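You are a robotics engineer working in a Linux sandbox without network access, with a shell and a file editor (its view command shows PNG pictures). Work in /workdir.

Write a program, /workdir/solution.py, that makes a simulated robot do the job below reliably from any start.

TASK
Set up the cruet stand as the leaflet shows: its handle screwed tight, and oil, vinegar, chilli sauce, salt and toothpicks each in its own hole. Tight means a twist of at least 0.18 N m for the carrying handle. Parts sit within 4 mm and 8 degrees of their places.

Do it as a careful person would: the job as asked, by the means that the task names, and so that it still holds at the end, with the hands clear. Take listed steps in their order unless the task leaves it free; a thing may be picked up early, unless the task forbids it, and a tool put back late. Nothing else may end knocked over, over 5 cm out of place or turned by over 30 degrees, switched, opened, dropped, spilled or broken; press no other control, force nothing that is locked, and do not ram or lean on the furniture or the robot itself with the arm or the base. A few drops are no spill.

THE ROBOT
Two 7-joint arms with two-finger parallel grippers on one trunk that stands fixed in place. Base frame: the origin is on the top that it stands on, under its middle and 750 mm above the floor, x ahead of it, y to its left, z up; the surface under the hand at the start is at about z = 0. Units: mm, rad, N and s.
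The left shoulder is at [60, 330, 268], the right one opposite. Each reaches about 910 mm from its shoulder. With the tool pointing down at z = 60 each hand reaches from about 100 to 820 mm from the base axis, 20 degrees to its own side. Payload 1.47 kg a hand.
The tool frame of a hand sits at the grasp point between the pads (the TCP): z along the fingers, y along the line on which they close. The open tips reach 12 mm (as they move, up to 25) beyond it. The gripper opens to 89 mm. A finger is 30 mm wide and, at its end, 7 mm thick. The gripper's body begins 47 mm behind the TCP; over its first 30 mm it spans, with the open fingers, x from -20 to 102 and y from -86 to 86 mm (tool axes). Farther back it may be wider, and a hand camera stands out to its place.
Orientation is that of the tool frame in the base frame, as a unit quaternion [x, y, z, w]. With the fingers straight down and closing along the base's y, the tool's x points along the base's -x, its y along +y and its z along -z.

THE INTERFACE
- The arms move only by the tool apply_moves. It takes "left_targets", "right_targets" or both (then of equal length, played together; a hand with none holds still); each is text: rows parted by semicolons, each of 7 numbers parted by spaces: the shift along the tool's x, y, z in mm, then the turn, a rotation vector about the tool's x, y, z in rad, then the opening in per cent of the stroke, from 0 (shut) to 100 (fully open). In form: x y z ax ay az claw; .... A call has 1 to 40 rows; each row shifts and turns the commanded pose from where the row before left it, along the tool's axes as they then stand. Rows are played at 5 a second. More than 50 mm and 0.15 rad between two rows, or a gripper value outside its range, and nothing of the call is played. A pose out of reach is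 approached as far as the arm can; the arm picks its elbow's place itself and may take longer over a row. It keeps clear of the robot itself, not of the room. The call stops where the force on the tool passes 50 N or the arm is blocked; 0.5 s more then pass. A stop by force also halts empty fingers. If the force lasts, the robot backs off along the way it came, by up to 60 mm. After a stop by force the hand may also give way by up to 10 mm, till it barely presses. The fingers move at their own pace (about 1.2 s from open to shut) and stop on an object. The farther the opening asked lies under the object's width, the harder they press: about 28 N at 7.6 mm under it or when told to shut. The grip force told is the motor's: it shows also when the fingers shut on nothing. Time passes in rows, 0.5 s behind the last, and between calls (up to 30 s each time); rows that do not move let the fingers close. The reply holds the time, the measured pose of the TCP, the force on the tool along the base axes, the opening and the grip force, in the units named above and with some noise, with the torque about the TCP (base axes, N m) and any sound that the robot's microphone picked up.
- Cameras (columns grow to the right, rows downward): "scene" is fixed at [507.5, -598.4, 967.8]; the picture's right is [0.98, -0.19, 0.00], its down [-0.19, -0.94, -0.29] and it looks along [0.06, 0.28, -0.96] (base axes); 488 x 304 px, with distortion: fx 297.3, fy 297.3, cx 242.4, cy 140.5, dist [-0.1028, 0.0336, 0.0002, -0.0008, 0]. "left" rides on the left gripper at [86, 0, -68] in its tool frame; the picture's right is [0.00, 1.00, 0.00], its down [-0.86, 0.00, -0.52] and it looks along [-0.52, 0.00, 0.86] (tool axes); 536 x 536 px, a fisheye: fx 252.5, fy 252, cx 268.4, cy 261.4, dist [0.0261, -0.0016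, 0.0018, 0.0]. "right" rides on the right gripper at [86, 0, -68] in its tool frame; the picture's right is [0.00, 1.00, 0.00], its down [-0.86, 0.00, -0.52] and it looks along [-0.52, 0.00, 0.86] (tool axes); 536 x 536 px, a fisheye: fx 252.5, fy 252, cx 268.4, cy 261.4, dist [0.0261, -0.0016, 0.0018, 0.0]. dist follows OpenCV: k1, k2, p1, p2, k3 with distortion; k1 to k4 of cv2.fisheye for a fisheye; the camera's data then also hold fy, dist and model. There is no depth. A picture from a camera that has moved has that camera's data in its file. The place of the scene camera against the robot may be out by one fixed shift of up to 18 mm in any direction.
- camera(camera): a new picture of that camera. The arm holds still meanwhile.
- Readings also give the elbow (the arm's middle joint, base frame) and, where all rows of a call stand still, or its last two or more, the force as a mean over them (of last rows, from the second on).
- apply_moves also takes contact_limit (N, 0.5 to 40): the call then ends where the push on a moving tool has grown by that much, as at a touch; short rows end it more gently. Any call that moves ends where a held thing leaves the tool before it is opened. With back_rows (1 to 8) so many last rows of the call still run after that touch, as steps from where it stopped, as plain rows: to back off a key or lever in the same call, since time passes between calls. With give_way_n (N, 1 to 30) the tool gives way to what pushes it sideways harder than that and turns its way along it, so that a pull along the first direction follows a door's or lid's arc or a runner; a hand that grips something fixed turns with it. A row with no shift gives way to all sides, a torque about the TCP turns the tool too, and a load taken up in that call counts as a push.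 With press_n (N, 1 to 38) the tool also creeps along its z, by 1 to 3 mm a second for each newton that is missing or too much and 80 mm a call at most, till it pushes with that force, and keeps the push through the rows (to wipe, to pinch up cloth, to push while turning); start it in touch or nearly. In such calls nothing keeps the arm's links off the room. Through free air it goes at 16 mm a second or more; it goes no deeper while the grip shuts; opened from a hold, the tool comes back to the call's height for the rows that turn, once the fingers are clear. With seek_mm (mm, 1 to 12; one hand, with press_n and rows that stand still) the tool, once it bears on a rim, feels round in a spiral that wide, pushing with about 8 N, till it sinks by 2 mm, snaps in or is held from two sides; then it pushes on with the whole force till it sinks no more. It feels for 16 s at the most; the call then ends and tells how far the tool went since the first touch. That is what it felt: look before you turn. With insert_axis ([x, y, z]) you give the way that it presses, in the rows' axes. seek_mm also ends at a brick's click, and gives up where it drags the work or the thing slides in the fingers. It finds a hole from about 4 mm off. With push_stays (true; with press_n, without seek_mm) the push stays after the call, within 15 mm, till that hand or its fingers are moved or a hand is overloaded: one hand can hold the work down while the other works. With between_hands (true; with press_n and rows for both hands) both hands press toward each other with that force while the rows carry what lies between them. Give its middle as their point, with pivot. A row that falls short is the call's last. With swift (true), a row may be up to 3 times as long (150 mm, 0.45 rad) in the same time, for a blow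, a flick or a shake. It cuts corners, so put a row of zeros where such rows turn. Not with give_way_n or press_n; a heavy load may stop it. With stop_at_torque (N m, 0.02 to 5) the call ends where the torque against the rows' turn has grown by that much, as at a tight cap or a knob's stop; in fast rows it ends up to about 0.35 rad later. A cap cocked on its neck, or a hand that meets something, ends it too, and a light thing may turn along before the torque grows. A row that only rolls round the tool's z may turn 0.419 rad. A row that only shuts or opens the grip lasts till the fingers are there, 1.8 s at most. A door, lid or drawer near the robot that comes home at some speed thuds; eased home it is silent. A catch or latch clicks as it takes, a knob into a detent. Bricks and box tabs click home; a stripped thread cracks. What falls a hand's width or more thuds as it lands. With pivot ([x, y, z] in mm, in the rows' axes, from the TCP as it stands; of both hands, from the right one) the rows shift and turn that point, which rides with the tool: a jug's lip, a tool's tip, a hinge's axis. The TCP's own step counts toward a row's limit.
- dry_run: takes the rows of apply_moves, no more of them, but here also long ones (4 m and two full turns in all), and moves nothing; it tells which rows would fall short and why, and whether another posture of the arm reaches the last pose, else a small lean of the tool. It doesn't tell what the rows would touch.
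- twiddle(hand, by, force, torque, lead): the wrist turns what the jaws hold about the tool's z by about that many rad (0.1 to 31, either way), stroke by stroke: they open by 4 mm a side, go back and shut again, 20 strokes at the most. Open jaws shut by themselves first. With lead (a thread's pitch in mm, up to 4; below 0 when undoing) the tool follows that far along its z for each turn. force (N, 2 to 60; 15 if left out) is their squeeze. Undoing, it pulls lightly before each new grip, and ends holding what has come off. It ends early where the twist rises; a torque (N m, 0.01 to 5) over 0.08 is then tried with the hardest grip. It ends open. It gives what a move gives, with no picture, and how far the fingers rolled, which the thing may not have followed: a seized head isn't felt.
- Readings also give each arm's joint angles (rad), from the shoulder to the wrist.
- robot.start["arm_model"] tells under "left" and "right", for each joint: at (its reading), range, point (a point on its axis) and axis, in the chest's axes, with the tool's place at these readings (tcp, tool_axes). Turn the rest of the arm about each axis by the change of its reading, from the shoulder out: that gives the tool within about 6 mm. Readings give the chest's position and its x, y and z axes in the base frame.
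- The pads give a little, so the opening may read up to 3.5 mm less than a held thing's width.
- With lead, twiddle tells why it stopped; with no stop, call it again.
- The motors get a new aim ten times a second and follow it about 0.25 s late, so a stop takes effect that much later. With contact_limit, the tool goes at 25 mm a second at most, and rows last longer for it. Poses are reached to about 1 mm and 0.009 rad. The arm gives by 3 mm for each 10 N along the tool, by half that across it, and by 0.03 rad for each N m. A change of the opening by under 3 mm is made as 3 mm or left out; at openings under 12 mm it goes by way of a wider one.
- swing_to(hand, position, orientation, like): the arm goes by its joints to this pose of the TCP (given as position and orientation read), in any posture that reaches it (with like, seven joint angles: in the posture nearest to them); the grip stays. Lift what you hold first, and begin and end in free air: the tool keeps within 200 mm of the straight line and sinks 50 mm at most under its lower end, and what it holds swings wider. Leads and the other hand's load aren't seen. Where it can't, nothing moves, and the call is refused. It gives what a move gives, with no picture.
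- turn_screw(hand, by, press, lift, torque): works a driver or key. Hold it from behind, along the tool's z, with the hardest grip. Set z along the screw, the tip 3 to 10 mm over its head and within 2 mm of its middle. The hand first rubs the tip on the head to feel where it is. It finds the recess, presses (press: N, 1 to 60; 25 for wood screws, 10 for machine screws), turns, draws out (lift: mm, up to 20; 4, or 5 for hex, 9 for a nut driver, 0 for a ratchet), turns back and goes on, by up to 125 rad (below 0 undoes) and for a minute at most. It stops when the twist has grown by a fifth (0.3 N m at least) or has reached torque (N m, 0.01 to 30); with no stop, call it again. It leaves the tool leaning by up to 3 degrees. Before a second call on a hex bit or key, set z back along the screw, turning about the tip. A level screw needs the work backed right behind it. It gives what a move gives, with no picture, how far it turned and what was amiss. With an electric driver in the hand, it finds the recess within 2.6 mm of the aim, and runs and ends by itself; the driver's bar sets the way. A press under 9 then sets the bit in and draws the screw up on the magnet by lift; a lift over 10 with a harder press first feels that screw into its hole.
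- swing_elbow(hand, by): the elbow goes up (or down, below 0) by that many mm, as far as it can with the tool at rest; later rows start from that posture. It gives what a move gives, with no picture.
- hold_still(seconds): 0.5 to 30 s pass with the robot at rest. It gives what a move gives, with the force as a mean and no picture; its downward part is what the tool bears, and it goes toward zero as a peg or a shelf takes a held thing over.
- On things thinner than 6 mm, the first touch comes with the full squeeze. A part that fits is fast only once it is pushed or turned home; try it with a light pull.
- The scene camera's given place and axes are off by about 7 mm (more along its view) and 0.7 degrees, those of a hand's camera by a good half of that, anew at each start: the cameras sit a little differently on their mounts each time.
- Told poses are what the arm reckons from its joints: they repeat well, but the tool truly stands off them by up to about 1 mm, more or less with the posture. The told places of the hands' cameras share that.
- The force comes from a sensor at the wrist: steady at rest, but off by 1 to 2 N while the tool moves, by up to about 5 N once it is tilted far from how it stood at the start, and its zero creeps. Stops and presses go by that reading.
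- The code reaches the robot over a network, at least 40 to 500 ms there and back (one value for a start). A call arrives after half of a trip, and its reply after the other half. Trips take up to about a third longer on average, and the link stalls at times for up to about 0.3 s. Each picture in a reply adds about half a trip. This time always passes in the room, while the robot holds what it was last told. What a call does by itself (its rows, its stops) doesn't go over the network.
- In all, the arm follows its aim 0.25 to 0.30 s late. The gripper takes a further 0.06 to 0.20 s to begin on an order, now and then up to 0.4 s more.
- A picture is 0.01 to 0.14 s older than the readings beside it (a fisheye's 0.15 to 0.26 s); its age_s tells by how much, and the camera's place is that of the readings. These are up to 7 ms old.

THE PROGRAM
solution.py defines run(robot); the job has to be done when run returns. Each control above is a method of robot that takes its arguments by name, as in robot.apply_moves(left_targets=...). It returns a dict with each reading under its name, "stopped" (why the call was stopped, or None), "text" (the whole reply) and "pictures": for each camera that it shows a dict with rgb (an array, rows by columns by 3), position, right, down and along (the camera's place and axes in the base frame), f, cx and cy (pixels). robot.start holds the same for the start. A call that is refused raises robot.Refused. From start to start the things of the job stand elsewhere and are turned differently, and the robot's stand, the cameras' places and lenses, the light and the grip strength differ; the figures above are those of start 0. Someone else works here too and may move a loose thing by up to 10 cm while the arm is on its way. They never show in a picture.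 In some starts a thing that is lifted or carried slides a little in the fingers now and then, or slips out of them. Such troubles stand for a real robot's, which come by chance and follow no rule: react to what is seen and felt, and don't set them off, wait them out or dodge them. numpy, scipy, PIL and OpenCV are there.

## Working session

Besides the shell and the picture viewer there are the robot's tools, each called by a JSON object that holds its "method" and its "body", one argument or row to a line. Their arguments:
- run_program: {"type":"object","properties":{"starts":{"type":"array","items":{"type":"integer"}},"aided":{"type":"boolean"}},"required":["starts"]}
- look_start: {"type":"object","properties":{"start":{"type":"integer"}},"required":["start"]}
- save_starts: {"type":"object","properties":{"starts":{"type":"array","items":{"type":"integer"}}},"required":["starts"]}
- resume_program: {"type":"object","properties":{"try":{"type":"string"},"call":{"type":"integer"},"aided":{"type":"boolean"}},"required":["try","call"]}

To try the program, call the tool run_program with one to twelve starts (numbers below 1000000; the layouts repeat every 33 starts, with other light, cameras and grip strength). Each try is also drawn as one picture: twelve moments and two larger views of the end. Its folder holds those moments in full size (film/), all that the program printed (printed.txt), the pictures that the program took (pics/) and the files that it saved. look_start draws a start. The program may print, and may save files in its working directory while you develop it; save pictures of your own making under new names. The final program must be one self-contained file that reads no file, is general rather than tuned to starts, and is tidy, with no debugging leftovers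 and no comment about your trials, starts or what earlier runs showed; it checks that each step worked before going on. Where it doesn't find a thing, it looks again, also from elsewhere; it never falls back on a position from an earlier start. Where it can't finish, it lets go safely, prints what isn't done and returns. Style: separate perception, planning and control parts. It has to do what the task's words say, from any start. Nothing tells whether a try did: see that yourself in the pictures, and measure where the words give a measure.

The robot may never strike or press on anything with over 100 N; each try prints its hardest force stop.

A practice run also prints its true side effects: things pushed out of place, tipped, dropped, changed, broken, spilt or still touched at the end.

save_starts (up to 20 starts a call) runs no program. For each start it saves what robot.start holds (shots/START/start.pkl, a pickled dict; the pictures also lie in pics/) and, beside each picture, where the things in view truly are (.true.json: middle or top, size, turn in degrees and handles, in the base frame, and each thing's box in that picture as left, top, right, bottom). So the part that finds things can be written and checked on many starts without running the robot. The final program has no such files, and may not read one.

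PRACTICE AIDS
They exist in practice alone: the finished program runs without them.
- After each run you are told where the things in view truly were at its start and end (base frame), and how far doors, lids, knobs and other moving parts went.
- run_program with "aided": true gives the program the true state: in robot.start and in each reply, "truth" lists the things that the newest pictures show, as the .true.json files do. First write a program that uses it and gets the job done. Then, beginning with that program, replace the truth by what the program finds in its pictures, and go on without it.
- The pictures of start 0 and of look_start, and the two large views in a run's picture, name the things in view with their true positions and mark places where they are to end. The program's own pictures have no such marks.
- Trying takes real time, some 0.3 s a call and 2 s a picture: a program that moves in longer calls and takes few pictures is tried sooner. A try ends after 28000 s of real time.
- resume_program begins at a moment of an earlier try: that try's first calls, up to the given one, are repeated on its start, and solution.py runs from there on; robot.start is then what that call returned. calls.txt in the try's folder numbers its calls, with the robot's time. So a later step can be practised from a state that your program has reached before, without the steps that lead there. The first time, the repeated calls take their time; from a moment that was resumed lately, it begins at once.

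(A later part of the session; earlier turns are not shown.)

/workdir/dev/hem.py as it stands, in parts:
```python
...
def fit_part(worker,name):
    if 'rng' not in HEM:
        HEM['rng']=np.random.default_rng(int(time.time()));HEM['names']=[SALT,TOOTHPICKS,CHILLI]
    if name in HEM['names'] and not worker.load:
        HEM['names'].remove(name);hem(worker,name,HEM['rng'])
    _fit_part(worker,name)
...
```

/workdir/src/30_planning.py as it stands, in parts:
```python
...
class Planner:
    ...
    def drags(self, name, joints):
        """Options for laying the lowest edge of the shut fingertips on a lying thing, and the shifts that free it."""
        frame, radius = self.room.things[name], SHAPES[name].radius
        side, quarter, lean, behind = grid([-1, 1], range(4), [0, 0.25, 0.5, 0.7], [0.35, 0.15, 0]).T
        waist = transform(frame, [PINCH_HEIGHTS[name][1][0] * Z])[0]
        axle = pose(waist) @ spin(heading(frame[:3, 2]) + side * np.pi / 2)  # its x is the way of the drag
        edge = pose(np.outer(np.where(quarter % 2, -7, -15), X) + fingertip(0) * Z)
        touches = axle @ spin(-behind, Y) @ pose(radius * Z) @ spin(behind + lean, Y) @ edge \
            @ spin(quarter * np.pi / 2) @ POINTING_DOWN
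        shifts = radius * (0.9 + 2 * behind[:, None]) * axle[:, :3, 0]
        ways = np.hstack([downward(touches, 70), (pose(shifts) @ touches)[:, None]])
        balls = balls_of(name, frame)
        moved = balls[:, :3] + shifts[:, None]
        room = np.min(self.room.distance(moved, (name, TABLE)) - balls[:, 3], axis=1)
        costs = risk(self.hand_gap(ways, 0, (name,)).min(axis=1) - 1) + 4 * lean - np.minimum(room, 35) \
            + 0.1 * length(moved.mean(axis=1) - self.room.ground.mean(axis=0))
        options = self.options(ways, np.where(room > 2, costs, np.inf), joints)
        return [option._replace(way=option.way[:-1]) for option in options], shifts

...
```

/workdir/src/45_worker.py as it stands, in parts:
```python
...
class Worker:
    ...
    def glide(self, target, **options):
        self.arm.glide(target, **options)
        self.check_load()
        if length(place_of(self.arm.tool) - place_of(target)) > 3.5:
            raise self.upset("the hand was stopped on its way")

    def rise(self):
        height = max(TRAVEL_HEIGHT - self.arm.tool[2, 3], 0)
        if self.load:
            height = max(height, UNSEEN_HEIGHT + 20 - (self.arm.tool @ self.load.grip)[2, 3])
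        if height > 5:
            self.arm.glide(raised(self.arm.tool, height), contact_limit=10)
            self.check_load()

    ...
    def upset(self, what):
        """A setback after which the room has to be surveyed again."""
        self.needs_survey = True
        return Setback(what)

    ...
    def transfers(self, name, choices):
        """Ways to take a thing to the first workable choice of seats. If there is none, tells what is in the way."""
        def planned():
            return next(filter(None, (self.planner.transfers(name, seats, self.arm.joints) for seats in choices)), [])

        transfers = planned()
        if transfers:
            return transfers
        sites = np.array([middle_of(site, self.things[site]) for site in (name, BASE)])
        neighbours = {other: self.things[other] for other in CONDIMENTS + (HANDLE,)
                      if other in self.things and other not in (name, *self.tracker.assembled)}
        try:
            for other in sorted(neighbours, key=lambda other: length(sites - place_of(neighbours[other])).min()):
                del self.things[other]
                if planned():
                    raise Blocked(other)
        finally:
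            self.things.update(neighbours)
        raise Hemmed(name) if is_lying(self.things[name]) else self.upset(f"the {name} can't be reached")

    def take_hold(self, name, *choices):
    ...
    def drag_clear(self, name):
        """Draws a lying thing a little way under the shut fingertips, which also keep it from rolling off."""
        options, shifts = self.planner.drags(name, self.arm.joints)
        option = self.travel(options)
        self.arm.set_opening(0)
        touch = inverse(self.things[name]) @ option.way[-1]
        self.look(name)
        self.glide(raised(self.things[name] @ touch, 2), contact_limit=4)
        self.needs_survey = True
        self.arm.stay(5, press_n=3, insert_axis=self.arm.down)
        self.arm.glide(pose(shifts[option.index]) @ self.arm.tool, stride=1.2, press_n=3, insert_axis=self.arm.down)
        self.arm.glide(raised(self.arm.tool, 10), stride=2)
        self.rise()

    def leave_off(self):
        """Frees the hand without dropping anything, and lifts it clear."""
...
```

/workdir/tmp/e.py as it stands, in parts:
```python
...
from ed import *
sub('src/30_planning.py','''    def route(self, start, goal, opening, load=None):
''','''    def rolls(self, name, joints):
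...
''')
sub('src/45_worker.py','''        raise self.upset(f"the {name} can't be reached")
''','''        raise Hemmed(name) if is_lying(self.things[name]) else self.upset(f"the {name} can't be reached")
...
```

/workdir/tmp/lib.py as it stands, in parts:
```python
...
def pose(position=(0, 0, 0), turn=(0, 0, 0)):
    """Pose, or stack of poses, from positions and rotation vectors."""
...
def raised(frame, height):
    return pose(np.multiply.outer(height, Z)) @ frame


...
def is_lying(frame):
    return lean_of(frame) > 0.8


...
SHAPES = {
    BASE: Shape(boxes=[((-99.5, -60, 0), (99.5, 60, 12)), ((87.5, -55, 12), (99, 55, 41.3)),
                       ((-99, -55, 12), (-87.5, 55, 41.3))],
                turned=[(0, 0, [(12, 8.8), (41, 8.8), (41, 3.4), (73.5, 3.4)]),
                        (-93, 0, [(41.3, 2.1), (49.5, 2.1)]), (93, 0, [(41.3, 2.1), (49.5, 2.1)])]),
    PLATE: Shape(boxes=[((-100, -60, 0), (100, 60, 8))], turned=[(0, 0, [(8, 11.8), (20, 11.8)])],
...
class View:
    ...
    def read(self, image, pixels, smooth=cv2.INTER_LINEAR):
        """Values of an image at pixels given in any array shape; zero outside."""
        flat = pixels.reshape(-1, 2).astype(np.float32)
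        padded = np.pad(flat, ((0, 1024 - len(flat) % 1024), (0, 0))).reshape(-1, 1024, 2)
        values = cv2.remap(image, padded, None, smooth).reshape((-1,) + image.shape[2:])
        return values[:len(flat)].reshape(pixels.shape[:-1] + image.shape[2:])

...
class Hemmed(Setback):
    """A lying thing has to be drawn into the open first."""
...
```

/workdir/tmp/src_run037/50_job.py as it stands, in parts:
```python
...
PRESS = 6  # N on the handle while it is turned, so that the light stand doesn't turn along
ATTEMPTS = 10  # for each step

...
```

```bash
cd /workdir && for s in 14 20 23; do echo "--- $s"; sed -n '/^HEM/,$p' runs/044_start$s/log.txt | grep "^[A-Z]\|^ drags\|press_n\|JUMP\|fit.*toothpick.*sup 0.[5-9]" | cut -c1-150 | sed "s/'insert_axis': \[[^]]*\]//" | head -42; done
```

```text
--- 14
HEM toothpick holder [-191.  126.   15.] wall at [-190.  142.    1.]
Setback: hemmed on purpose.
 fit200 toothpick holder: [ 175.  -245.7   14. ] yaw 44.0 lean 90.0 moved [ 1.6 -0.1 -0.2] sup 0.70/390 err [-1.   0.4  0. ] truetilt 90
Setback: the toothpick holder lies where the fingers can't get round it.
 drags 0.2s [(37.2, [0, 3, 3, 0])]
 fit201 toothpick holder: [ 176.1 -246.5   14. ] yaw 44.3 lean 90.0 moved [ 1.  -0.7 -0. ] sup 0.89/93 err [-0.  -0.3 -0. ] truetilt 90
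  #403 784s apply {'press_n': 3, } p [214.0, -215.6, 49.4] w 0.0/14 F [-0
  #404 789s apply {'press_n': 3, } p [230.0, -232.2, 49.5] w 0.0/14 F [-0
 fit206 toothpick holder: [ 178.8 -249.9   14.1] yaw 43.3 lean 90.0 moved [ 3.2 -3.9  0.1] sup 0.61/391 err [-4.8  3.8  0.1] truetilt 90
Setback: the toothpick holder lies where the fingers can't get round it.
 drags 0.3s [(25.7, [0, 3, 3, 0])]
 fit208 toothpick holder: [ 178.9 -250.3   14.1] yaw 43.3 lean 90.0 moved [ 0.1 -0.4  0. ] sup 0.64/94 err [-4.7  3.4  0.1] truetilt 90
  #432 860s apply {'press_n': 3, } p [216.4, -220.1, 51.5] w 0.0/14 F [
  #433 865s apply {'press_n': 3, } p [231.9, -237.0, 47.6] w 0.0/14 F [
 fit213 toothpick holder: [ 182.9 -254.3   13.8] yaw 44.3 lean 90.0 moved [ 3.5 -3.5 -0.3] sup 0.75/391 err [-1.2 -0.1 -0.2] truetilt 90
Setback: the toothpick holder lies where the fingers can't get round it.
 drags 0.3s [(18.6, [0, 3, 3, 0])]
 fit215 toothpick holder: [ 184.  -254.6   13.8] yaw 44.7 lean 90.0 moved [ 0.9 -0.1 -0.1] sup 0.98/93 err [-0.3 -0.2 -0.3] truetilt 90
  #461 935s apply {'press_n': 3, } p [220.5, -224.9, 50.1] w 0.0/14 F [-
  #462 940s apply {'press_n': 3, } p [236.6, -241.1, 46.2] w 0.0/14 F [-
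 fit220 toothpick holder: [ 183.4 -254.9   13.5] yaw 44.9 lean 90.0 moved [-0.6 -0.2 -0.2] sup 0.79/391 err [-1.   0.6 -0.5] truetilt 90
Setback: the toothpick holder lies where the fingers can't get round it.
 drags 0.3s [(18.0, [0, 3, 3, 0])]
 fit222 toothpick holder: [ 183.8 -254.9   13.5] yaw 44.6 lean 90.0 moved [ 0.5 -0.1 -0. ] sup 0.98/93 err [-0.5  0.5 -0.5] truetilt 90
  #490 1015s apply {'press_n': 3, } p [221.7, -223.6, 51.2] w 0.0/14 F [
  #491 1019s apply {'press_n': 3, } p [237.4, -240.5, 46.6] w 0.0/14 F [
 fit227 toothpick holder: [ 183.5 -255.1   13.4] yaw 45.2 lean 90.0 moved [-0.5  0.1 -0.1] sup 0.76/391 err [-1.   0.6 -0.6] truetilt 90
Setback: the toothpick holder lies where the fingers can't get round it.
 drags 0.2s [(15.3, [0, 3, 3, 0])]
 fit229 toothpick holder: [ 183.4 -255.1   13.4] yaw 44.7 lean 90.0 moved [ 0.1 -0.2 -0. ] sup 0.99/93 err [-0.9  0.3 -0.6] truetilt 90
  #519 1085s apply {'press_n': 3, } p [221.5, -225.1, 51.4] w 0.0/14 F [
  #520 1090s apply {'press_n': 3, } p [237.2, -240.9, 46.8] w 0.0/14 F [
 fit234 toothpick holder: [ 183.1 -255.1   13.4] yaw 44.8 lean 90.0 moved [-0.3 -0.   0. ] sup 0.82/389 err [-1.2  0.3 -0.6] truetilt 90
Setback: the toothpick holder lies where the fingers can't get round it.
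 drags 0.3s [(16.6, [0, 3, 3, 0])]
 fit236 toothpick holder: [ 183.3 -255.5   13.4] yaw 44.6 lean 90.0 moved [ 0.2 -0.5  0. ] sup 0.97/93 err [-1.  -0.1 -0.6] truetilt 90
  #547 1158s apply {'press_n': 3, } p [221.2, -225.5, 50.0] w 0.0/14 F [-
  #548 1162s apply {'press_n': 3, } p [236.2, -241.9, 46.6] w 0.0/14 F [
 fit241 toothpick holder: [ 183.  -255.6   13.4] yaw 45.0 lean 90.0 moved [-0.5  0.1 -0. ] sup 0.81/390 err [-0.5  0.9 -0.6] truetilt 90
Setback: the toothpick holder lies where the fingers can't get round it.
 drags 0.4s [(16.5, [0, 3, 3, 0])]
 fit243 toothpick holder: [ 183.3 -256.    13.4] yaw 44.7 lean 90.1 moved [ 0.4 -0.5 -0. ] sup 0.98/93 err [-0.1  0.4 -0.6] truetilt 90
--- 20
HEM toothpick holder [-115.   18.   15.] wall at [-100.   12.    1.]
Setback: hemmed on purpose.
 fit253 toothpick holder: [ 998.9 -197.7   14.2] yaw -61.0 lean 90.0 moved [-1.6 -1.7 -0. ] sup 0.51/201 err [ 569.8 -484.7    0.2] truetilt 90
 fit254 toothpick holder: [ 992.5 -192.7   13.7] yaw -57.7 lean 90.2 moved [-0.5 -0.7 -0. ] sup 0.60/211 err [ 565.3 -478.7   -0.4] truetilt 90
 fit255 toothpick holder: [423.  223.7  14.3] yaw 49.8 lean 90.0 moved [-1.2  0.9  0.1] sup 0.85/319 err [0.2 0.4 0.3] truetilt 90
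Setback: the toothpick holder lies where the fingers can't get round it.
 drags 0.3s [(20.2, [0, 3, 3, 1])]
 fit256 toothpick holder: [422.8 223.9  14.3] yaw 49.6 lean 90.0 moved [-0.1  0.1 -0. ] sup 0.78/93 err [0.  0.5 0.3] truetilt 90
  #429 905s apply {'press_n': 3, } p [459.7, 255.4, 49.4] w 0.0/17 F [-1
  #430 909s apply {'press_n': 3, } p [473.2, 244.0, 49.3] w 0.0/17 F [0.
 fit260 toothpick holder: [421.5 224.7  14.2] yaw 49.6 lean 90.0 moved [-1.3  0.8 -0. ] sup 0.65/298 err [-8.2  7.3  0.2] truetilt 90
Setback: the toothpick holder lies where the fingers can't get round it.
 drags 0.2s [(24.7, [0, 3, 3, 2])]
 fit262 toothpick holder: [422.9 222.5  14.2] yaw 49.9 lean 90.0 moved [ 1.2 -2.   0. ] sup 0.51/94 err [-7.   5.3  0.2] truetilt 90
 fit263 toothpick holder: [430.  217.6  14.3] yaw 49.7 lean 90.4 moved [-0.6  0.6 -0. ] sup 0.84/92 err [0.2 0.3 0.1] truetilt 90
Setback: the toothpick holder is no longer where it was.
 fit266 toothpick holder: [429.8 218.   14.5] yaw 49.5 lean 90.4 moved [-0.1  0.4  0.2] sup 0.83/333 err [0.1 0.7 0.2] truetilt 90
Setback: the toothpick holder lies where the fingers can't get round it.
 drags 0.4s [(1.0, [0, 3, 3, 0])]
 fit268 toothpick holder: [429.7 217.6  14.4] yaw 49.6 lean 90.4 moved [-0.2 -0.5 -0.1] sup 0.83/93 err [-0.1  0.2  0.2] truetilt 90
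  #481 1046s apply {'press_n': 3, } p [465.6, 250.2, 49.2] w 0.0/17 F [-
  #482 1051s apply {'press_n': 3, } p [482.7, 235.7, 50.0] w 0.0/17 F [
 fit272 toothpick holder: [427.8 219.7  14.5] yaw 48.9 lean 90.4 moved [-1.5  1.8  0. ] sup 0.62/328 err [-8.6  8.   0.2] truetilt 90
Setback: the toothpick holder lies where the fingers can't get round it.
 drags 0.4s [(5.0, [0, 3, 3, 0])]
 fit275 toothpick holder: [436.2 212.2  13.7] yaw 49.7 lean 90.4 moved [-0.7  0.5  0. ] sup 0.79/92 err [-0.6  1.  -0.6] truetilt 90
Setback: the toothpick holder is no longer where it was.
 fit278 toothpick holder: [436.3 212.6  13.8] yaw 49.5 lean 90.4 moved [0.2 0.2 0.1] sup 0.80/364 err [-0.4  1.2 -0.5] truetilt 90
Setback: the toothpick holder lies where the fingers can't get round it.
 drags 0.3s [(-5.3, [0, 3, 2, 1])]
 fit280 toothpick holder: [436.1 212.2  13.8] yaw 49.7 lean 90.4 moved [-0.3 -0.3  0. ] sup 0.84/91 err [-0.7  0.8 -0.5] truetilt 90
  #533 1187s apply {'press_n': 3, } p [470.8, 245.7, 51.5] w 0.0/17 F [-
  #534 1190s apply {'press_n': 3, } p [483.3, 234.4, 50.7] w 0.0/17 F [1
 fit284 toothpick holder: [434.8 212.6  13.9] yaw 49.2 lean 90.4 moved [-1.1  0.2  0.1] sup 0.63/362 err [-7.7  7.1 -0.4] truetilt 90
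Setback: the toothpick holder lies where the fingers can't get round it.
 drags 0.4s [(-4.2, [0, 3, 2, 1])]
 fit287 toothpick holder: [443.  205.8  14.4] yaw 49.7 lean 90.6 moved [-0.8  0.2 -0.1] sup 0.84/90 err [0.2 0.5 0. ] truetilt 90
Setback: the toothpick holder is no longer where it was.
Giving up: the toothpick holder is no longer where it was.
Not done: toothpick holder, salt, chilli sauce.
--- 23
HEM toothpick holder [115.  -0.  14.] wall at [100.   2.  -0.]
Setback: hemmed on purpose.
 fit225 toothpick holder: [ 989.8 -162.5   12.1] yaw 133.6 lean 90.0 moved [ 1.1 -2.6 -0. ] sup 0.51/236 err [ 596.9 -375.3   -1.9] truetilt 90
 fit229 toothpick holder: [919.  -81.8  11.2] yaw -52.0 lean 90.4 moved [-0.4 -1.1 -0.1] sup 0.50/201 err [ 577.  -353.5   -3.1] truetilt 90
 fit255 toothpick holder: [247.6 206.1  14.1] yaw 142.9 lean 90.0 moved [-6.5 -6.3 -0.1] sup 0.54/340 err [-149.4  -11.3    0.1] truetilt 90
 fit259 toothpick holder: [219.9 227.3  14.1] yaw -37.5 lean 90.0 moved [-4.8 -7.4 -0.1] sup 0.51/408 err [-115.2  -37.4    0.1] truetilt 90
 fit262 toothpick holder: [309.4 551.9 -19.5] yaw -4.2 lean 4.4 moved [ 0.1  1.1 -2.5] sup 0.57/181 err [-54.1 309.2   5.4] truetilt 90
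 fit266 toothpick holder: [232.9 208.7  42.4] yaw 146.8 lean 99.2 moved [-1.  -0.4 -3.5] sup 0.56/361 err [-165.3  -11.3   22.2] truetilt 90
Setback: the toothpick holder is nowhere to be seen.
 fit295 toothpick holder: [294.9 583.5   6.3] yaw 15.4 lean 38.4 moved [-0.   0.8 -1. ] sup 0.51/209 err [-58.5 321.8  22.8] truetilt 90
 fit317 toothpick holder: [247.7 205.8  14.1] yaw 142.5 lean 90.0 moved [-6.3 -6.4 -0.1] sup 0.51/340 err [-149.2  -11.5    0.1] truetilt 90
 fit318 toothpick holder: [215.  212.7  15.2] yaw 147.6 lean 90.4 moved [ 1.7  1.9 -0. ] sup 0.68/57 err [-183.9   -7.4    0.9] truetilt 90
 fit321 toothpick holder: [220. 227.  14.] yaw -37.3 lean 90.0 moved [-4.7 -7.5 -0.2] sup 0.52/408 err [-115.   -37.6    0. ] truetilt 90
 fit324 toothpick holder: [310.1 552.7 -18. ] yaw -4.5 lean 5.0 moved [-0.4  0.9 -1. ] sup 0.62/211 err [-53.5 309.4   6.8] truetilt 90
 fit328 toothpick holder: [233.9 209.2  43.4] yaw 147.6 lean 100.0 moved [-1.5 -0.4 -3.5] sup 0.54/366 err [-164.4  -11.3   22.7] truetilt 90
 fit330 toothpick holder: [359.7 202.9  11.8] yaw 90.0 lean 89.9 moved [-0.6  0.8 -0.6] sup 0.56/717 err [-6.3  0.9 -2.1] truetilt 90
Setback: the toothpick holder is nowhere to be seen.
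 fit353 toothpick holder: [918.7 -81.6  12.5] yaw -51.9 lean 90.3 moved [ 0.4 -1.3 -0.1] sup 0.52/199 err [ 576.8 -353.3   -1.7] truetilt 90
 fit357 toothpick holder: [309.8 551.4 -18.8] yaw -5.5 lean 4.2 moved [ 0.9  1.1 -2.3] sup 0.65/93 err [-53.4 309.8   6.1] truetilt 90
 fit379 toothpick holder: [248.  205.6  14.1] yaw 142.5 lean 90.0 moved [-6.1 -6.6 -0.1] sup 0.53/338 err [-148.9  -11.7    0.1] truetilt 90
 fit380 toothpick holder: [217.3 207.   14.7] yaw 150.8 lean 90.3 moved [ 1.2 -3.2  0. ] sup 0.72/18 err [-182.7  -15.     0.5] truetilt 90
 fit382 toothpick holder: [365.1 276.9  12.7] yaw -87.7 lean 90.5 moved [ 2.5  0.2 -0.1] sup 0.53/557 err [ 0.6 -3.  -1.6] truetilt 90
 fit383 toothpick holder: [223.2 224.7  14. ] yaw 142.9 lean 90.0 moved [-6.  -7.7 -0.2] sup 0.59/357 err [-173.8    7.2    0. ] truetilt 90
 fit384 toothpick holder: [213.5 210.7  16.9] yaw 144.4 lean 89.9 moved [ 0.8  1.2 -0. ] sup 0.62/55 err [-184.1   -7.7    2.9] truetilt 90
 fit386 toothpick holder: [310.1 553.6 -16.6] yaw -4.9 lean 5.9 moved [ 0.5  0.4 -0.5] sup 0.69/222 err [-53.  309.8   8.1] truetilt 90
 fit390 toothpick holder: [233.1 208.5  42.6] yaw 146.9 lean 99.6 moved [-1.1  0.5 -2.8] sup 0.56/355 err [-165.1  -11.5   22.2] truetilt 90
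Setback: the toothpick holder is nowhere to be seen.
 fit414 toothpick holder: [247.7 205.6  14.1] yaw 142.2 lean 90.0 moved [-6.2 -6.5 -0.1] sup 0.54/238 err [-149.1  -11.5    0.1] truetilt 90
 fit415 toothpick holder: [215.9 204.7  16.1] yaw 146.0 lean 90.4 moved [-0.4 -1.7 -0. ] sup 0.88/16 err [-182.3  -14.5    1.8] truetilt 90
 fit419 toothpick holder: [309.1 550.3 -19.3] yaw -10.5 lean 4.1 moved [-0.6  1.6 -2.9] sup 0.67/126 err [-54.1 308.8   5.6] truetilt 90
 fit441 toothpick holder: [247.9 205.6  14.1] yaw 142.6 lean 90.0 moved [-6.2 -6.6 -0.1] sup 0.51/340 err [-149.   -11.7    0.1] truetilt 90
 fit442 toothpick holder: [216.7 205.8  15.4] yaw 146.4 lean 90.2 moved [ 0.4 -1.6 -0. ] sup 0.88/16 err [-181.8  -13.7    1.2] truetilt 90
 fit445 toothpick holder: [219.8 227.2  14.1] yaw -37.4 lean 90.0 moved [-4.9 -7.4 -0.1] sup 0.51/407 err [-115.2  -37.4    0.1] truetilt 90
 fit448 toothpick holder: [307.8 552.2 -18. ] yaw -4.8 lean 5.9 moved [-0.4  0.9 -2.1] sup 0.64/184 err [-54.8 309.1   6.7] truetilt 90
 fit452 toothpick holder: [233.3 208.5  42.7] yaw 146.9 lean 99.5 moved [-0.9  0.1 -2.7] sup 0.58/363 err [-164.9  -11.6   22.2] truetilt 90
Setback: the toothpick holder is nowhere to be seen.
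 fit503 toothpick holder: [247.7 206.   14.1] yaw 142.7 lean 90.0 moved [-6.4 -6.3 -0.1] sup 0.54/339 err [-149.2  -11.4    0.1] truetilt 90
 fit504 toothpick holder: [219.1 209.4  15.1] yaw 149.0 lean 90.5 moved [ 1.4 -1.2 -0. ] sup 0.88/16 err [-180.3  -11.5    0.8] truetilt 90
 fit505 toothpick holder: [354.1 204.4  13.9] yaw 82.1 lean 90.0 moved [ 1.2 -0.4 -0.3] sup 0.50/708 err [-6.6  2.  -0.1] truetilt 90
 fit506 toothpick holder: [367.8 203.   12.4] yaw 90.5 lean 90.1 moved [ 1.7 -0.   0.3] sup 0.75/581 err [ 1.4  0.9 -1.6] truetilt 90
 fit510 toothpick holder: [308.5 552.  -18.2] yaw -4.8 lean 5.2 moved [-0.1  0.9 -2.2] sup 0.67/228 err [-54.5 309.    6.6] truetilt 90
 fit514 toothpick holder: [231.8 213.5  46.8] yaw 151.6 lean 107.3 moved [-1.   0.1 -3.9] sup 0.57/344 err [-166.9   -9.8   21.2] truetilt 90
```

```bash
cd /workdir && sed -n 1,256p src/24_detect.py
```

```text
# Colours as (hue, blueness, brightness), each taken against the table's: mean and spread.
COLOURS = {"table": ((-0.02, 0.0, 0.0), (0.14, 0.4, 0.9)), "light wood": ((-0.22, 0.15, 0.7), (0.09, 0.25, 0.55)),
           "dark wood": ((0.35, 0.5, -1.1), (0.17, 0.25, 0.9)), "pale": ((-0.06, 0.72, 0.2), (0.14, 0.27, 1.0)),
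           "green": ((-1.45, -1.0, -1.4), (0.45, 0.7, 0.7)), "maroon": ((1.35, 1.25, -1.9), (0.5, 0.65, 0.7)),
           "red": ((1.8, 0.25, -1.6), (0.6, 0.38, 0.6)), "yellow": ((-0.75, -1.35, -0.9), (0.35, 0.6, 0.7))}
# The colour of each thing; of a round one between two heights.
PAINT = {BASE: [("dark wood", 0, 0)], PLATE: [("light wood", 0, 0)], OIL: [("green", 55, 118)],
         VINEGAR: [("maroon", 55, 118)], CHILLI: [("red", 42, 88)], TOOTHPICKS: [("yellow", 8, 70)],
         SALT: [("pale", 10, 62)], HANDLE: [("pale", 6, 60), ("dark wood", 82, 102)]}


def tones(light):
    red, green, blue = np.moveaxis(np.log(light + 0.004), -1, 0)
    return np.stack([red - green + 0.62 * (blue - green), blue - green, (red + green + blue) / 3], axis=-1)


def table_tone(views, spots):
    """The usual tone at these spots of the table, which tells the light and the camera's cast."""
    pixels = [view.pixels(spots) for view in views]
    light = np.vstack([view.read(view.smooth, where)[view.shows(where)] for view, where in zip(views, pixels)])
    return np.median(tones(light), axis=0)


def colour_odds(light, table):
    """For each pixel, how likely it is to be of each of the COLOURS."""
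    means, spreads = np.moveaxis(np.array(list(COLOURS.values()), np.float32), 1, 0)
    misfit = np.sum(((tones(light) - table.astype(np.float32))[..., None, :] - means) ** 2 / spreads ** 2, axis=-1)
    odds = (1 + misfit / 6) ** -4.5 / np.prod(spreads, axis=1)
    return odds / (odds.sum(axis=-1, keepdims=True) + 0.01)


def paint_points(name):
    """Points in a thing, and the number of the colour that should be seen toward each."""
    shape = SHAPES[name]
    if shape.round:
        rows = [(0, 0, z, list(COLOURS).index(colour)) for colour, *span in PAINT[name] for z in np.linspace(*span, 6)]
    else:
        top, colour = shape.boxes[0][1, 2], PAINT[name][0][0]
        sheet = grid(np.arange(-84, 85, 12), np.arange(-48, 49, 12), [top - 3], [list(COLOURS).index(colour)])
        rows = sheet[shape.distance(sheet[:, :3]) < -2.5] + (0, 0, 3, 0)
    return np.array(rows)[:, :3], np.array(rows)[:, 3].astype(int)


def colour_match(views, name, things, table):
    """Share of a thing's places in the pictures that have its colour."""
    points, colours = paint_points(name)
    points = transform(things[name], points)
    others = {other: frame for other, frame in things.items() if other != name}
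    odds = []
    for view in views:
        seen = colour_odds(view.read(view.smooth, view.pixels(points)), table)[np.arange(len(colours)), colours]
        odds += list(seen[in_sight(view, points, others)])
    return np.mean(odds) if odds else 0.0


class TopView:
    """Edges and colours in level slices of the room, averaged over several views."""

    CELL, CELLS = 2.5, 400

    def __init__(self, views, middle, table):
        self.views, self.table = views, table
        self.corner = np.array(middle[:2]) - self.CELL * self.CELLS / 2
        self.places = self.corner + self.CELL * grid(range(self.CELLS), range(self.CELLS)).reshape(self.CELLS, -1, 2)
        self._odds = [colour_odds(view.smooth, table) for view in views]
        self._slices = {}

    def slice(self, height):
        if height not in self._slices:
            total, count = 0, 0.7
            for view, odds in zip(self.views, self._odds):
                pixels = view.pixels(np.dstack([self.places, np.full(self.places.shape[:2], height)]))
                seen = cv2.erode(view.shows(pixels).astype(np.uint8), np.ones((3, 3)))[..., None]
                edges = cv2.GaussianBlur(edge_field(view.read(view.smooth, pixels), 0.04), (0, 0), 1.0)
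                colours = [view.read(np.ascontiguousarray(part), pixels) for part in np.split(odds, 2, axis=2)]
                total, count = total + np.dstack([edges, *colours]) * seen, count + seen
            self._slices[height] = np.ascontiguousarray(np.moveaxis(total / count, 2, 0), np.float32)
        return self._slices[height]

    def scores(self, name, frame):
        """How well the thing would match at each place, if it were shifted there from this pose."""
        shape = SHAPES[name]
        local, along = shape.outline(transform(inverse(frame), [1e5 * Z])[0])
        edges, along = transform(frame, local), along @ frame[:3, :3].T
        paints, colours = paint_points(name)
        paints = transform(frame, paints)
        if not shape.round:
            levels, band = np.unique([round(frame[2, 3] + high[2]) for _, high in shape.boxes]), 2
        elif is_lying(frame):
            levels, band = np.round(paints[:1, 2]), 4
        else:
            levels, band = np.arange(20, 190, 25), 7
        keep = (np.abs(edges[:, 2, None] - levels).min(axis=1) < band) & (np.abs(along[:, 2]) < 0.5)
        edges, along = edges[keep], along[keep]
        round_it = paints + (shape.radius + 18) * SPINS[::4, None, :3, 0] * shape.round
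        marks = [(edges, 0, 2 * (along[:, 0] ** 2 - along[:, 1] ** 2)), (edges, 1, -4 * along[:, 0] * along[:, 1]),
                 (paints, 2 + colours, 1.0), (round_it, 2 + colours, -0.5 * shape.round)]
        kernels = np.zeros((len(levels), 2 + len(COLOURS), 101, 101), np.float32)
        for points, channel, weight in marks:
            level = np.abs(points[..., 2, None] - levels).argmin(axis=-1)
            cell = np.round(points[..., :2] / self.CELL).astype(int) + 50
            np.add.at(kernels, (level, channel, cell[..., 0], cell[..., 1]), weight / level.size)
        correlate = partial(cv2.filter2D, borderType=cv2.BORDER_CONSTANT)
        return sum(correlate(self.slice(levels[level])[channel], -1, kernels[level, channel])
                   for level, channel in zip(*np.nonzero(kernels.any(axis=(2, 3)))))

    def candidates(self, name, frames, free, count=3):
        """The best places for a thing, each with the best of the given poses."""
        scores = np.array([self.scores(name, frame) for frame in frames])
        best = np.where(free, scores.max(axis=0), -np.inf)
        for _ in range(count):
            cell = np.unravel_index(np.argmax(best), best.shape)
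            yield pose((*self.places[cell], 0)) @ frames[np.argmax(scores[:, cell[0], cell[1]])]
            best[length(self.places - self.places[cell]) < 30] = -np.inf


class Tracker:
    """Keeps the poses of the things up to date from the pictures of the working hand."""

    def __init__(self):
        self.things = {}
        self.assembled = [BASE]
        self.table = None
        self.mount_error = np.eye(4)

    @property
    def stand(self):
        """The part by which the stand is seen best."""
        return PLATE if PLATE in self.assembled else BASE

    def loose(self):
        return [name for name in (PLATE, OIL, VINEGAR, CHILLI, TOOTHPICKS, HANDLE, SALT) if name not in self.assembled]

    def before_leaflet(self, along, ahead):
        """Places on the table, measured from the middle of the leaflet's lower edge."""
        leaflet = self.things[LEAFLET]
        foot = pose(place_of(leaflet) * (1, 1, 0), heading(leaflet[:3, 0]) * Z)
        return transform(foot, grid(along, np.negative(ahead), [0]))

    def update(self, name, frame):
        if name == self.stand and name in self.things:
            change = frame @ inverse(self.things[name])
            self.things.update({part: change @ self.things[part] for part in self.assembled})
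        self.things[name] = frame

    def confirm(self, views, name, guess, if_hidden=False):
        """Updates a thing's pose if the pictures show it near the guess, and tells whether they do."""
        seen = track(views, name, guess, self.things)
        if seen.convincing:
            self.update(name, seen.frame)
        return if_hidden if seen.hidden else seen.convincing

    def sits_in_place(self, views, name):
        """Whether an assembled part is seen on its seat. Its depth and lean are measured too."""
        seat = self.things[name]
        guess = Guess(seat, pose(middle_of(name, seat)), (2, 2, 3, 0.04, 0.04, 1e-3))
        seen = fit(views, {name: guess}, self.things, (5, 5, 4, 3, 2, 2))[0][name]
        offset = length(middle_of(name, seen.frame) - middle_of(name, seat))
        return seen.convincing and offset < 4 and lean_of(seen.frame) < np.radians(8)

    def is_gone(self, view, name):
        """Whether a thing should be in plain view but isn't there."""
        if length(middle_of(name, self.things[name]) - view.eye) > 400:
            return False
        sighting = fit([view], {name: resting(name, self.things[name], 3)}, self.things, (3, 2, 2))[0][name]
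        return sighting.points >= 70 and sighting.support < 0.3

    def calibrate(self, views, frames, first_reaches=(8, 8)):
        """Finds how the camera really sits on the hand, from things seen from several sides."""
        guesses = {name: resting(name, frame) for name, frame in frames.items()}
        reaches = first_reaches + (6, 6, 4, 4, 3, 2, 2)
        sightings, correction = fit(views, guesses, self.things, reaches, (4, 4, 7) + (0.01,) * 3)
        self.mount_error = self.mount_error @ correction
        for view in views:
            view.frame = view.told @ self.mount_error
        return sightings

    def find_all(self, views, least_support, held=None):
        """Looks for the stand and every loose thing; returns the names of those not found."""
        leaflet = find_leaflet(views)
        if leaflet is not None:
            self.things[LEAFLET] = leaflet
        first = self.table is None
        if first:
            self.table = table_tone(views, self.before_leaflet(range(-250, 251, 10), range(30, 380, 10)))
        middle = self.before_leaflet([0], [230])[0]
        top = TopView(views, middle, self.table)
        if first:
            upright = {name: next(top.candidates(name, [np.eye(4)], self._free(top))) for name in CONDIMENTS}
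            self.calibrate(views, upright, first_reaches=(30, 30, 18, 12))
            top = TopView(views, middle, self.table)
        wanted = [name for name in [self.stand] + self.loose() if name != held]
        known = {name: [resting(name, frame, 3)] for name, frame in self.things.items()}
        missing = [name for name in wanted if not self._identify(views, name, known.get(name, []), least_support)]
        for name in set(missing) - {self.stand}:
            self.things.pop(name, None)
        while missing:  # each thing that is found may explain why another one is partly hidden
            found = [name for name in missing
                     if self._identify(views, name, chain(known.get(name, []), self._likely(top, name)), least_support)]
            if not found:
                break
            missing = [name for name in missing if name not in found]
        if self.stand == PLATE:
            self.assembled += [name for name in self.loose() if name not in missing + [held] and self._is_seated(name)]
        return missing

    def _is_seated(self, name):
        seat = self.things[PLATE] @ SEATS[name][0]
        return length(middle_of(name, self.things[name]) - middle_of(name, seat)) < 4

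    def _free(self, top, ignore=()):
        """Where on the table there is room for the middle of another thing."""
        points = np.dstack([top.places, np.full(top.places.shape[:2], 6.0)])
        free = np.ones(points.shape[:2], bool)
        for name, frame in self.things.items():
            local = transform(inverse(frame), points)
            if name == LEAFLET:
                free &= (np.abs(local[..., 0]) > 215) | (local[..., 2] > 0)
            elif name not in ignore:
                free &= SHAPES[name].distance(local, 10.0) > 5
        return free

    def _likely(self, top, name):
        """Guesses for where a thing stands out most in the top view: on the table first, then on top of others."""
        if SHAPES[name].round:
            attitudes = [np.eye(4)[None], [lying(name, 0, 0, direction) for direction in np.radians(range(0, 360, 10))]]
        else:
            height = WALL_TOP if name == self.stand == PLATE else 0
            attitudes = [pose(height * Z, np.outer(np.radians(range(0, 360 if name == PLATE else 180, 5)), Z))]
        free = self._free(top, self.assembled if name == self.stand else ())
        for frames in attitudes[::-1 if name == HANDLE else 1]:
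            yield from (resting(name, frame, 6) for frame in top.candidates(name, frames, free))
        free = self._free(top, list(SHAPES))
        for height in (15, 50) if name != self.stand else ():
            for frames in attitudes:
                yield from (propped(name, frame) for frame in top.candidates(name, raised(frames, height), free, 2))

    def _identify(self, views, name, guesses, least_support):
        """Takes, of the guesses that show a thing's colours, the one with the best outline; tells if there is one."""
        best, best_merit = None, least_support
        for guess in guesses:
            seen = track(views, name, guess, self.things)
            merit = seen.support - guess.spread[3]  # one that may lean finds more edges by chance
            if not seen.hidden and merit > best_merit and self._has_colours(views, name, seen.frame):
                best, best_merit = seen.frame, merit
            if best_merit > 0.65:
                break
        if best is not None:
            self.update(name, best)
        return best is not None

    def _has_colours(self, views, name, frame):
        crowded = name == PLATE == self.stand
        return crowded or colour_match(views, name, self.things | {name: frame}, self.table) > 0.2
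```

```bash
cd /workdir && cat dev/refind.py | head -40; sed -n '/^HEM/,$p' runs/044_start23/log.txt | grep "^[A-Z]\|^ drags\|toothpick.*err \[ *-\?[0-9]\.[0-9 ] *-\?[0-9]\.[0-9 ]\|colour" | cut -c1-150 | uniq | head -50; ls runs/044_start23 | grep -c view
```

```text
"""refind.py RUNDIR FIT : repeats the survey that begins with this fit"""
from replay import *
import time
run=sys.argv[1];F=fits(run);f=F[int(sys.argv[2])]
views=[view(run,n) for n in f['views']];truth=views[-1].truth
t=Tracker();t.things.update(f['things']);t.table=table_tone([view(run,n) for n in F[0]['views']],t.before_leaflet(range(-250, 251, 10), range(30, 380, 10)))
if PLATE in f['guesses']: t.assembled+=[n for n in SEATS if n in t.things and (n==PLATE or t._is_seated(n))]
_tr=lib.track
def tr(v,n,g,th):
    s=_tr(v,n,g,th);print(f"{n} {'P' if g.spread[3]>.05 else ' '} from {middle_of(n,g.frame)} lean {np.degrees(lean_of(g.frame)):.0f} -> {middle_of(n,s.frame)} lean {np.degrees(lean_of(s.frame)):.0f} sup {s.support:.2f}/{s.points:.0f} col {colour_match(v,n,th|{n:s.frame},t.table):.2f} true {truth[n]['centre']} {truth[n]['tilt']}");return s
lib.track=tr;t0=time.time();print(t.find_all(views,.58 if len(views)<6 else .45),time.time()-t0)
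ims=[cv2.resize(overlay(v,t.things,[n for n in t.things if n!=LEAFLET]),None,fx=.6,fy=.6,interpolation=cv2.INTER_AREA) for v in views[:3]];cv2.imwrite('tmp/m.png',np.hstack(ims))
HEM toothpick holder [115.  -0.  14.] wall at [100.   2.  -0.]
Setback: hemmed on purpose.
 fit223 toothpick holder: [358.5 232.1  -3. ] yaw 2.5 lean 0.3 moved [0.1 0.4 0. ] sup 0.33/373 err [-7.7 -9.  21.9] truetilt 90
 fit250 toothpick holder: [358.  231.7  -2.3] yaw -19.9 lean 0.6 moved [0.2 0.5 0.1] sup 0.33/798 err [-8.3 -9.2 22.7] truetilt 90
     colour 0.00
 fit257 toothpick holder: [357.7 273.9  13.9] yaw -87.7 lean 90.0 moved [ 1.1  1.6 -0.3] sup 0.39/676 err [-6.7 -6.  -0.1] truetilt 90
     colour 0.00
 fit267 toothpick holder: [362.6 281.3  27.5] yaw -90.4 lean 92.9 moved [ 1.7  1.5 -3.6] sup 0.41/701 err [-3.7  1.4 11.6] truetilt 90
Setback: the toothpick holder is nowhere to be seen.
 fit285 toothpick holder: [357.6 232.9  -2.3] yaw -15.2 lean 0.5 moved [ 0.2 -0.2  0.1] sup 0.37/379 err [-8.1 -8.4 22.6] truetilt 90
 fit312 toothpick holder: [357.1 232.9  -1.7] yaw -25.0 lean 0.4 moved [ 1.1 -0.1  0.1] sup 0.32/804 err [-9.2 -8.1 23.3] truetilt 90
     colour 0.00
 fit319 toothpick holder: [358.4 274.6  13.7] yaw -88.8 lean 90.0 moved [ 1.1  2.3 -0.5] sup 0.43/673 err [-6.8 -5.3 -0.3] truetilt 90
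 fit320 toothpick holder: [359.  276.   12.9] yaw -82.4 lean 90.5 moved [ 0.9  0.7 -0.1] sup 0.45/582 err [-1.8 -3.7 -1.4] truetilt 90
     colour 0.00
 fit329 toothpick holder: [356.3 202.2  19.8] yaw 89.6 lean 85.7 moved [-1.5  0.1 -6.5] sup 0.43/841 err [-9.4  0.   8.7] truetilt 90
 fit330 toothpick holder: [359.7 202.9  11.8] yaw 90.0 lean 89.9 moved [-0.6  0.8 -0.6] sup 0.56/717 err [-6.3  0.9 -2.1] truetilt 90
Setback: the toothpick holder is nowhere to be seen.
 fit345 toothpick holder: [359.1 231.7  -2.6] yaw -0.7 lean 0.3 moved [ 0.4 -0.4  0.1] sup 0.33/373 err [-7.1 -9.2 22.4] truetilt 90
 fit374 toothpick holder: [356.6 231.7  -0.9] yaw -32.1 lean 0.4 moved [1.2 0.5 0. ] sup 0.30/804 err [-9.6 -9.6 24.1] truetilt 90
     colour 0.00
 fit381 toothpick holder: [357.8 273.   13.8] yaw -87.6 lean 90.0 moved [ 1.3  0.6 -0.4] sup 0.38/668 err [-6.6 -6.9 -0.2] truetilt 90
 fit382 toothpick holder: [365.1 276.9  12.7] yaw -87.7 lean 90.5 moved [ 2.5  0.2 -0.1] sup 0.53/557 err [ 0.6 -3.  -1.6] truetilt 90
     colour 0.00
 fit391 toothpick holder: [362.4 281.2  27.1] yaw -90.3 lean 93.3 moved [ 1.6  1.4 -4.4] sup 0.42/697 err [-3.8  1.3 10.8] truetilt 90
 fit392 toothpick holder: [362.8 270.2  26.7] yaw -93.5 lean 112.1 moved [-0.3 -0.6 -0.3] sup 0.42/621 err [-5.4 -6.8 -2. ] truetilt 90
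Setback: the toothpick holder is nowhere to be seen.
 fit405 toothpick holder: [359.8 232.4  -3.2] yaw 2.2 lean 0.5 moved [1.  0.  0.1] sup 0.36/368 err [-6.2 -8.9 21.7] truetilt 90
 fit436 toothpick holder: [357.1 232.5  -1.7] yaw -29.0 lean 0.2 moved [ 1.1 -0.5  0. ] sup 0.33/800 err [-8.9 -8.3 23.2] truetilt 90
     colour 0.00
 fit443 toothpick holder: [357.6 273.8  13.8] yaw -87.6 lean 90.0 moved [ 1.1  1.5 -0.4] sup 0.41/672 err [-6.8 -6.1 -0.2] truetilt 90
 fit444 toothpick holder: [361.8 276.5  12.4] yaw -84.6 lean 90.0 moved [ 1.7  0.8 -0. ] sup 0.46/563 err [-0.5 -3.3 -1.6] truetilt 90
     colour 0.00
 fit453 toothpick holder: [362.2 280.8  26.3] yaw -89.7 lean 93.1 moved [ 1.8  1.  -5. ] sup 0.43/684 err [-3.6  0.9 10.2] truetilt 90
 fit454 toothpick holder: [363.3 267.7  29.9] yaw -94.6 lean 119.3 moved [0.3 0.7 0.1] sup 0.40/590 err [-5.4 -7.2 -3.1] truetilt 90
Setback: the toothpick holder is nowhere to be seen.
 fit469 toothpick holder: [357.9 232.5  -2.4] yaw -20.3 lean 0.5 moved [ 0.7 -0.1  0.1] sup 0.34/376 err [-7.8 -8.7 22.5] truetilt 90
     colour 0.00
 fit505 toothpick holder: [354.1 204.4  13.9] yaw 82.1 lean 90.0 moved [ 1.2 -0.4 -0.3] sup 0.50/708 err [-6.6  2.  -0.1] truetilt 90
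 fit506 toothpick holder: [367.8 203.   12.4] yaw 90.5 lean 90.1 moved [ 1.7 -0.   0.3] sup 0.75/581 err [ 1.4  0.9 -1.6] truetilt 90
 fit515 toothpick holder: [362.3 281.6  26.9] yaw -89.8 lean 93.6 moved [ 1.8  1.8 -4.8] sup 0.44/696 err [-3.6  1.7 10.4] truetilt 90
 fit516 toothpick holder: [363.2 269.9  24.5] yaw -93.6 lean 110.4 moved [-0.1 -0.4  0.2] sup 0.43/623 err [-5.2 -7.5 -3.1] truetilt 90
Setback: the toothpick holder lies where the fingers can't get round it.
 drags 0.3s [(14.2, [1, 3, 2, 0])]
 fit525 toothpick holder: [355.  204.8  13.9] yaw 84.8 lean 90.0 moved [-0.9  0.6 -0. ] sup 0.45/92 err [-7.5  2.6 -0.1] truetilt 90
 fit526 toothpick holder: [359.2 202.3  15.6] yaw 91.6 lean 89.6 moved [-0.9  0.5 -0. ] sup 0.41/92 err [-7.9  0.3  1.9] truetilt 90
Setback: the toothpick holder is no longer where it was.
 fit529 toothpick holder: [357.5 203.5  13.7] yaw 85.6 lean 90.0 moved [ 1.1 -0.7 -0.2] sup 0.55/286 err [-5.5  1.3 -0.3] truetilt 90
 fit530 toothpick holder: [367.3 202.6  12. ] yaw 89.7 lean 90.4 moved [ 1.2  0.1 -0. ] sup 0.77/230 err [ 1.5  0.6 -2.3] truetilt 90
 fit532 toothpick holder: [357.5 203.5  13.7] yaw 85.6 lean 90.0 moved [ 1.1 -0.7 -0.2] sup 0.55/286 err [-5.5  1.3 -0.3] truetilt 90
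152
```

```bash
cd /workdir && grep -n "def is_lying" -A3 src/*.py; python - <<'EOF'
p='src/45_worker.py';s=open(p).read()
s=s.replace('''        raise Hemmed(name) if is_lying(self.things[name]) else self.upset(f"the {name} can't be reached")
''','''        if SHAPES[name].round and is_lying(self.things[name]):
            raise Hemmed(name)
        raise self.upset(f"the {name} can't be reached")
''')
s=s.replace('''        self.arm.glide(raised(self.arm.tool, 10), stride=2)
        self.rise()
''','''        self.arm.glide(raised(self.arm.tool, 10), stride=2)
        self.things[name] = pose(shifts[option.index] / 2) @ self.things[name]  # as far as it goes if it rolls
        self.rise()
''')
open(p,'w').write(s)
p='src/30_planning.py';s=open(p).read()
s=s.replace("(0.9 + 2 * behind[:, None])","(0.75 + 2 * behind[:, None])")
open(p,'w').write(s)
p='src/50_job.py';s=open(p).read()
s=s.replace("ATTEMPTS = 10","ATTEMPTS = 14")
open(p,'w').write(s)
EOF
sed -n '/^HEM/,$p' runs/044_start5/log.txt | grep "^[A-Z]\|^ drags" | cut -c1-120; sed -i 's/\[SALT,TOOTHPICKS,CHILLI\]/[TOOTHPICKS,[SALT,CHILLI][HEM["rng"].integers(2)]]/' dev/hem.py; dev/build.sh dev/trace.py dev/hem.py; python -c "import solution" && echo ok
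```

```text
src/10_models.py:66:def is_lying(frame):
src/10_models.py-67-    return lean_of(frame) > 0.8
src/10_models.py-68-
src/10_models.py-69-
HEM toothpick holder [-170.  110.   14.] wall at [-100.   17.   -0.]
Setback: hemmed on purpose.
Setback: the salt is in the way.
Setback: the toothpick holder is not in the fingers.
Setback: the salt is in the way.
HEM salt [11. 75. 17.] wall at [13. 60.  0.]
Setback: hemmed on purpose.
Setback: the salt lies where the fingers can't get round it.
 drags 0.3s [(12.0, [0, 1, 3, 0])]
Setback: the salt lies where the fingers can't get round it.
 drags 0.4s [(0.7, [0, 3, 2, 0])]
Setback: the salt lies where the fingers can't get round it.
 drags 0.3s [(-5.6, [0, 1, 1, 0])]
HEM chilli sauce [ 51. -79.  16.] wall at [ 49. -60.   0.]
Setback: hemmed on purpose.
Setback: the chilli sauce lies where the fingers can't get round it.
 drags 0.2s [(9.4, [1, 3, 2, 1])]
Setback: the chilli sauce lies where the fingers can't get round it.
 drags 0.2s [(-9.7, [1, 1, 1, 0])]
Setback: the chilli sauce had to be laid in the open first.
All parts are in their places. The handle is tight, at 0.27 N m.
ok
```

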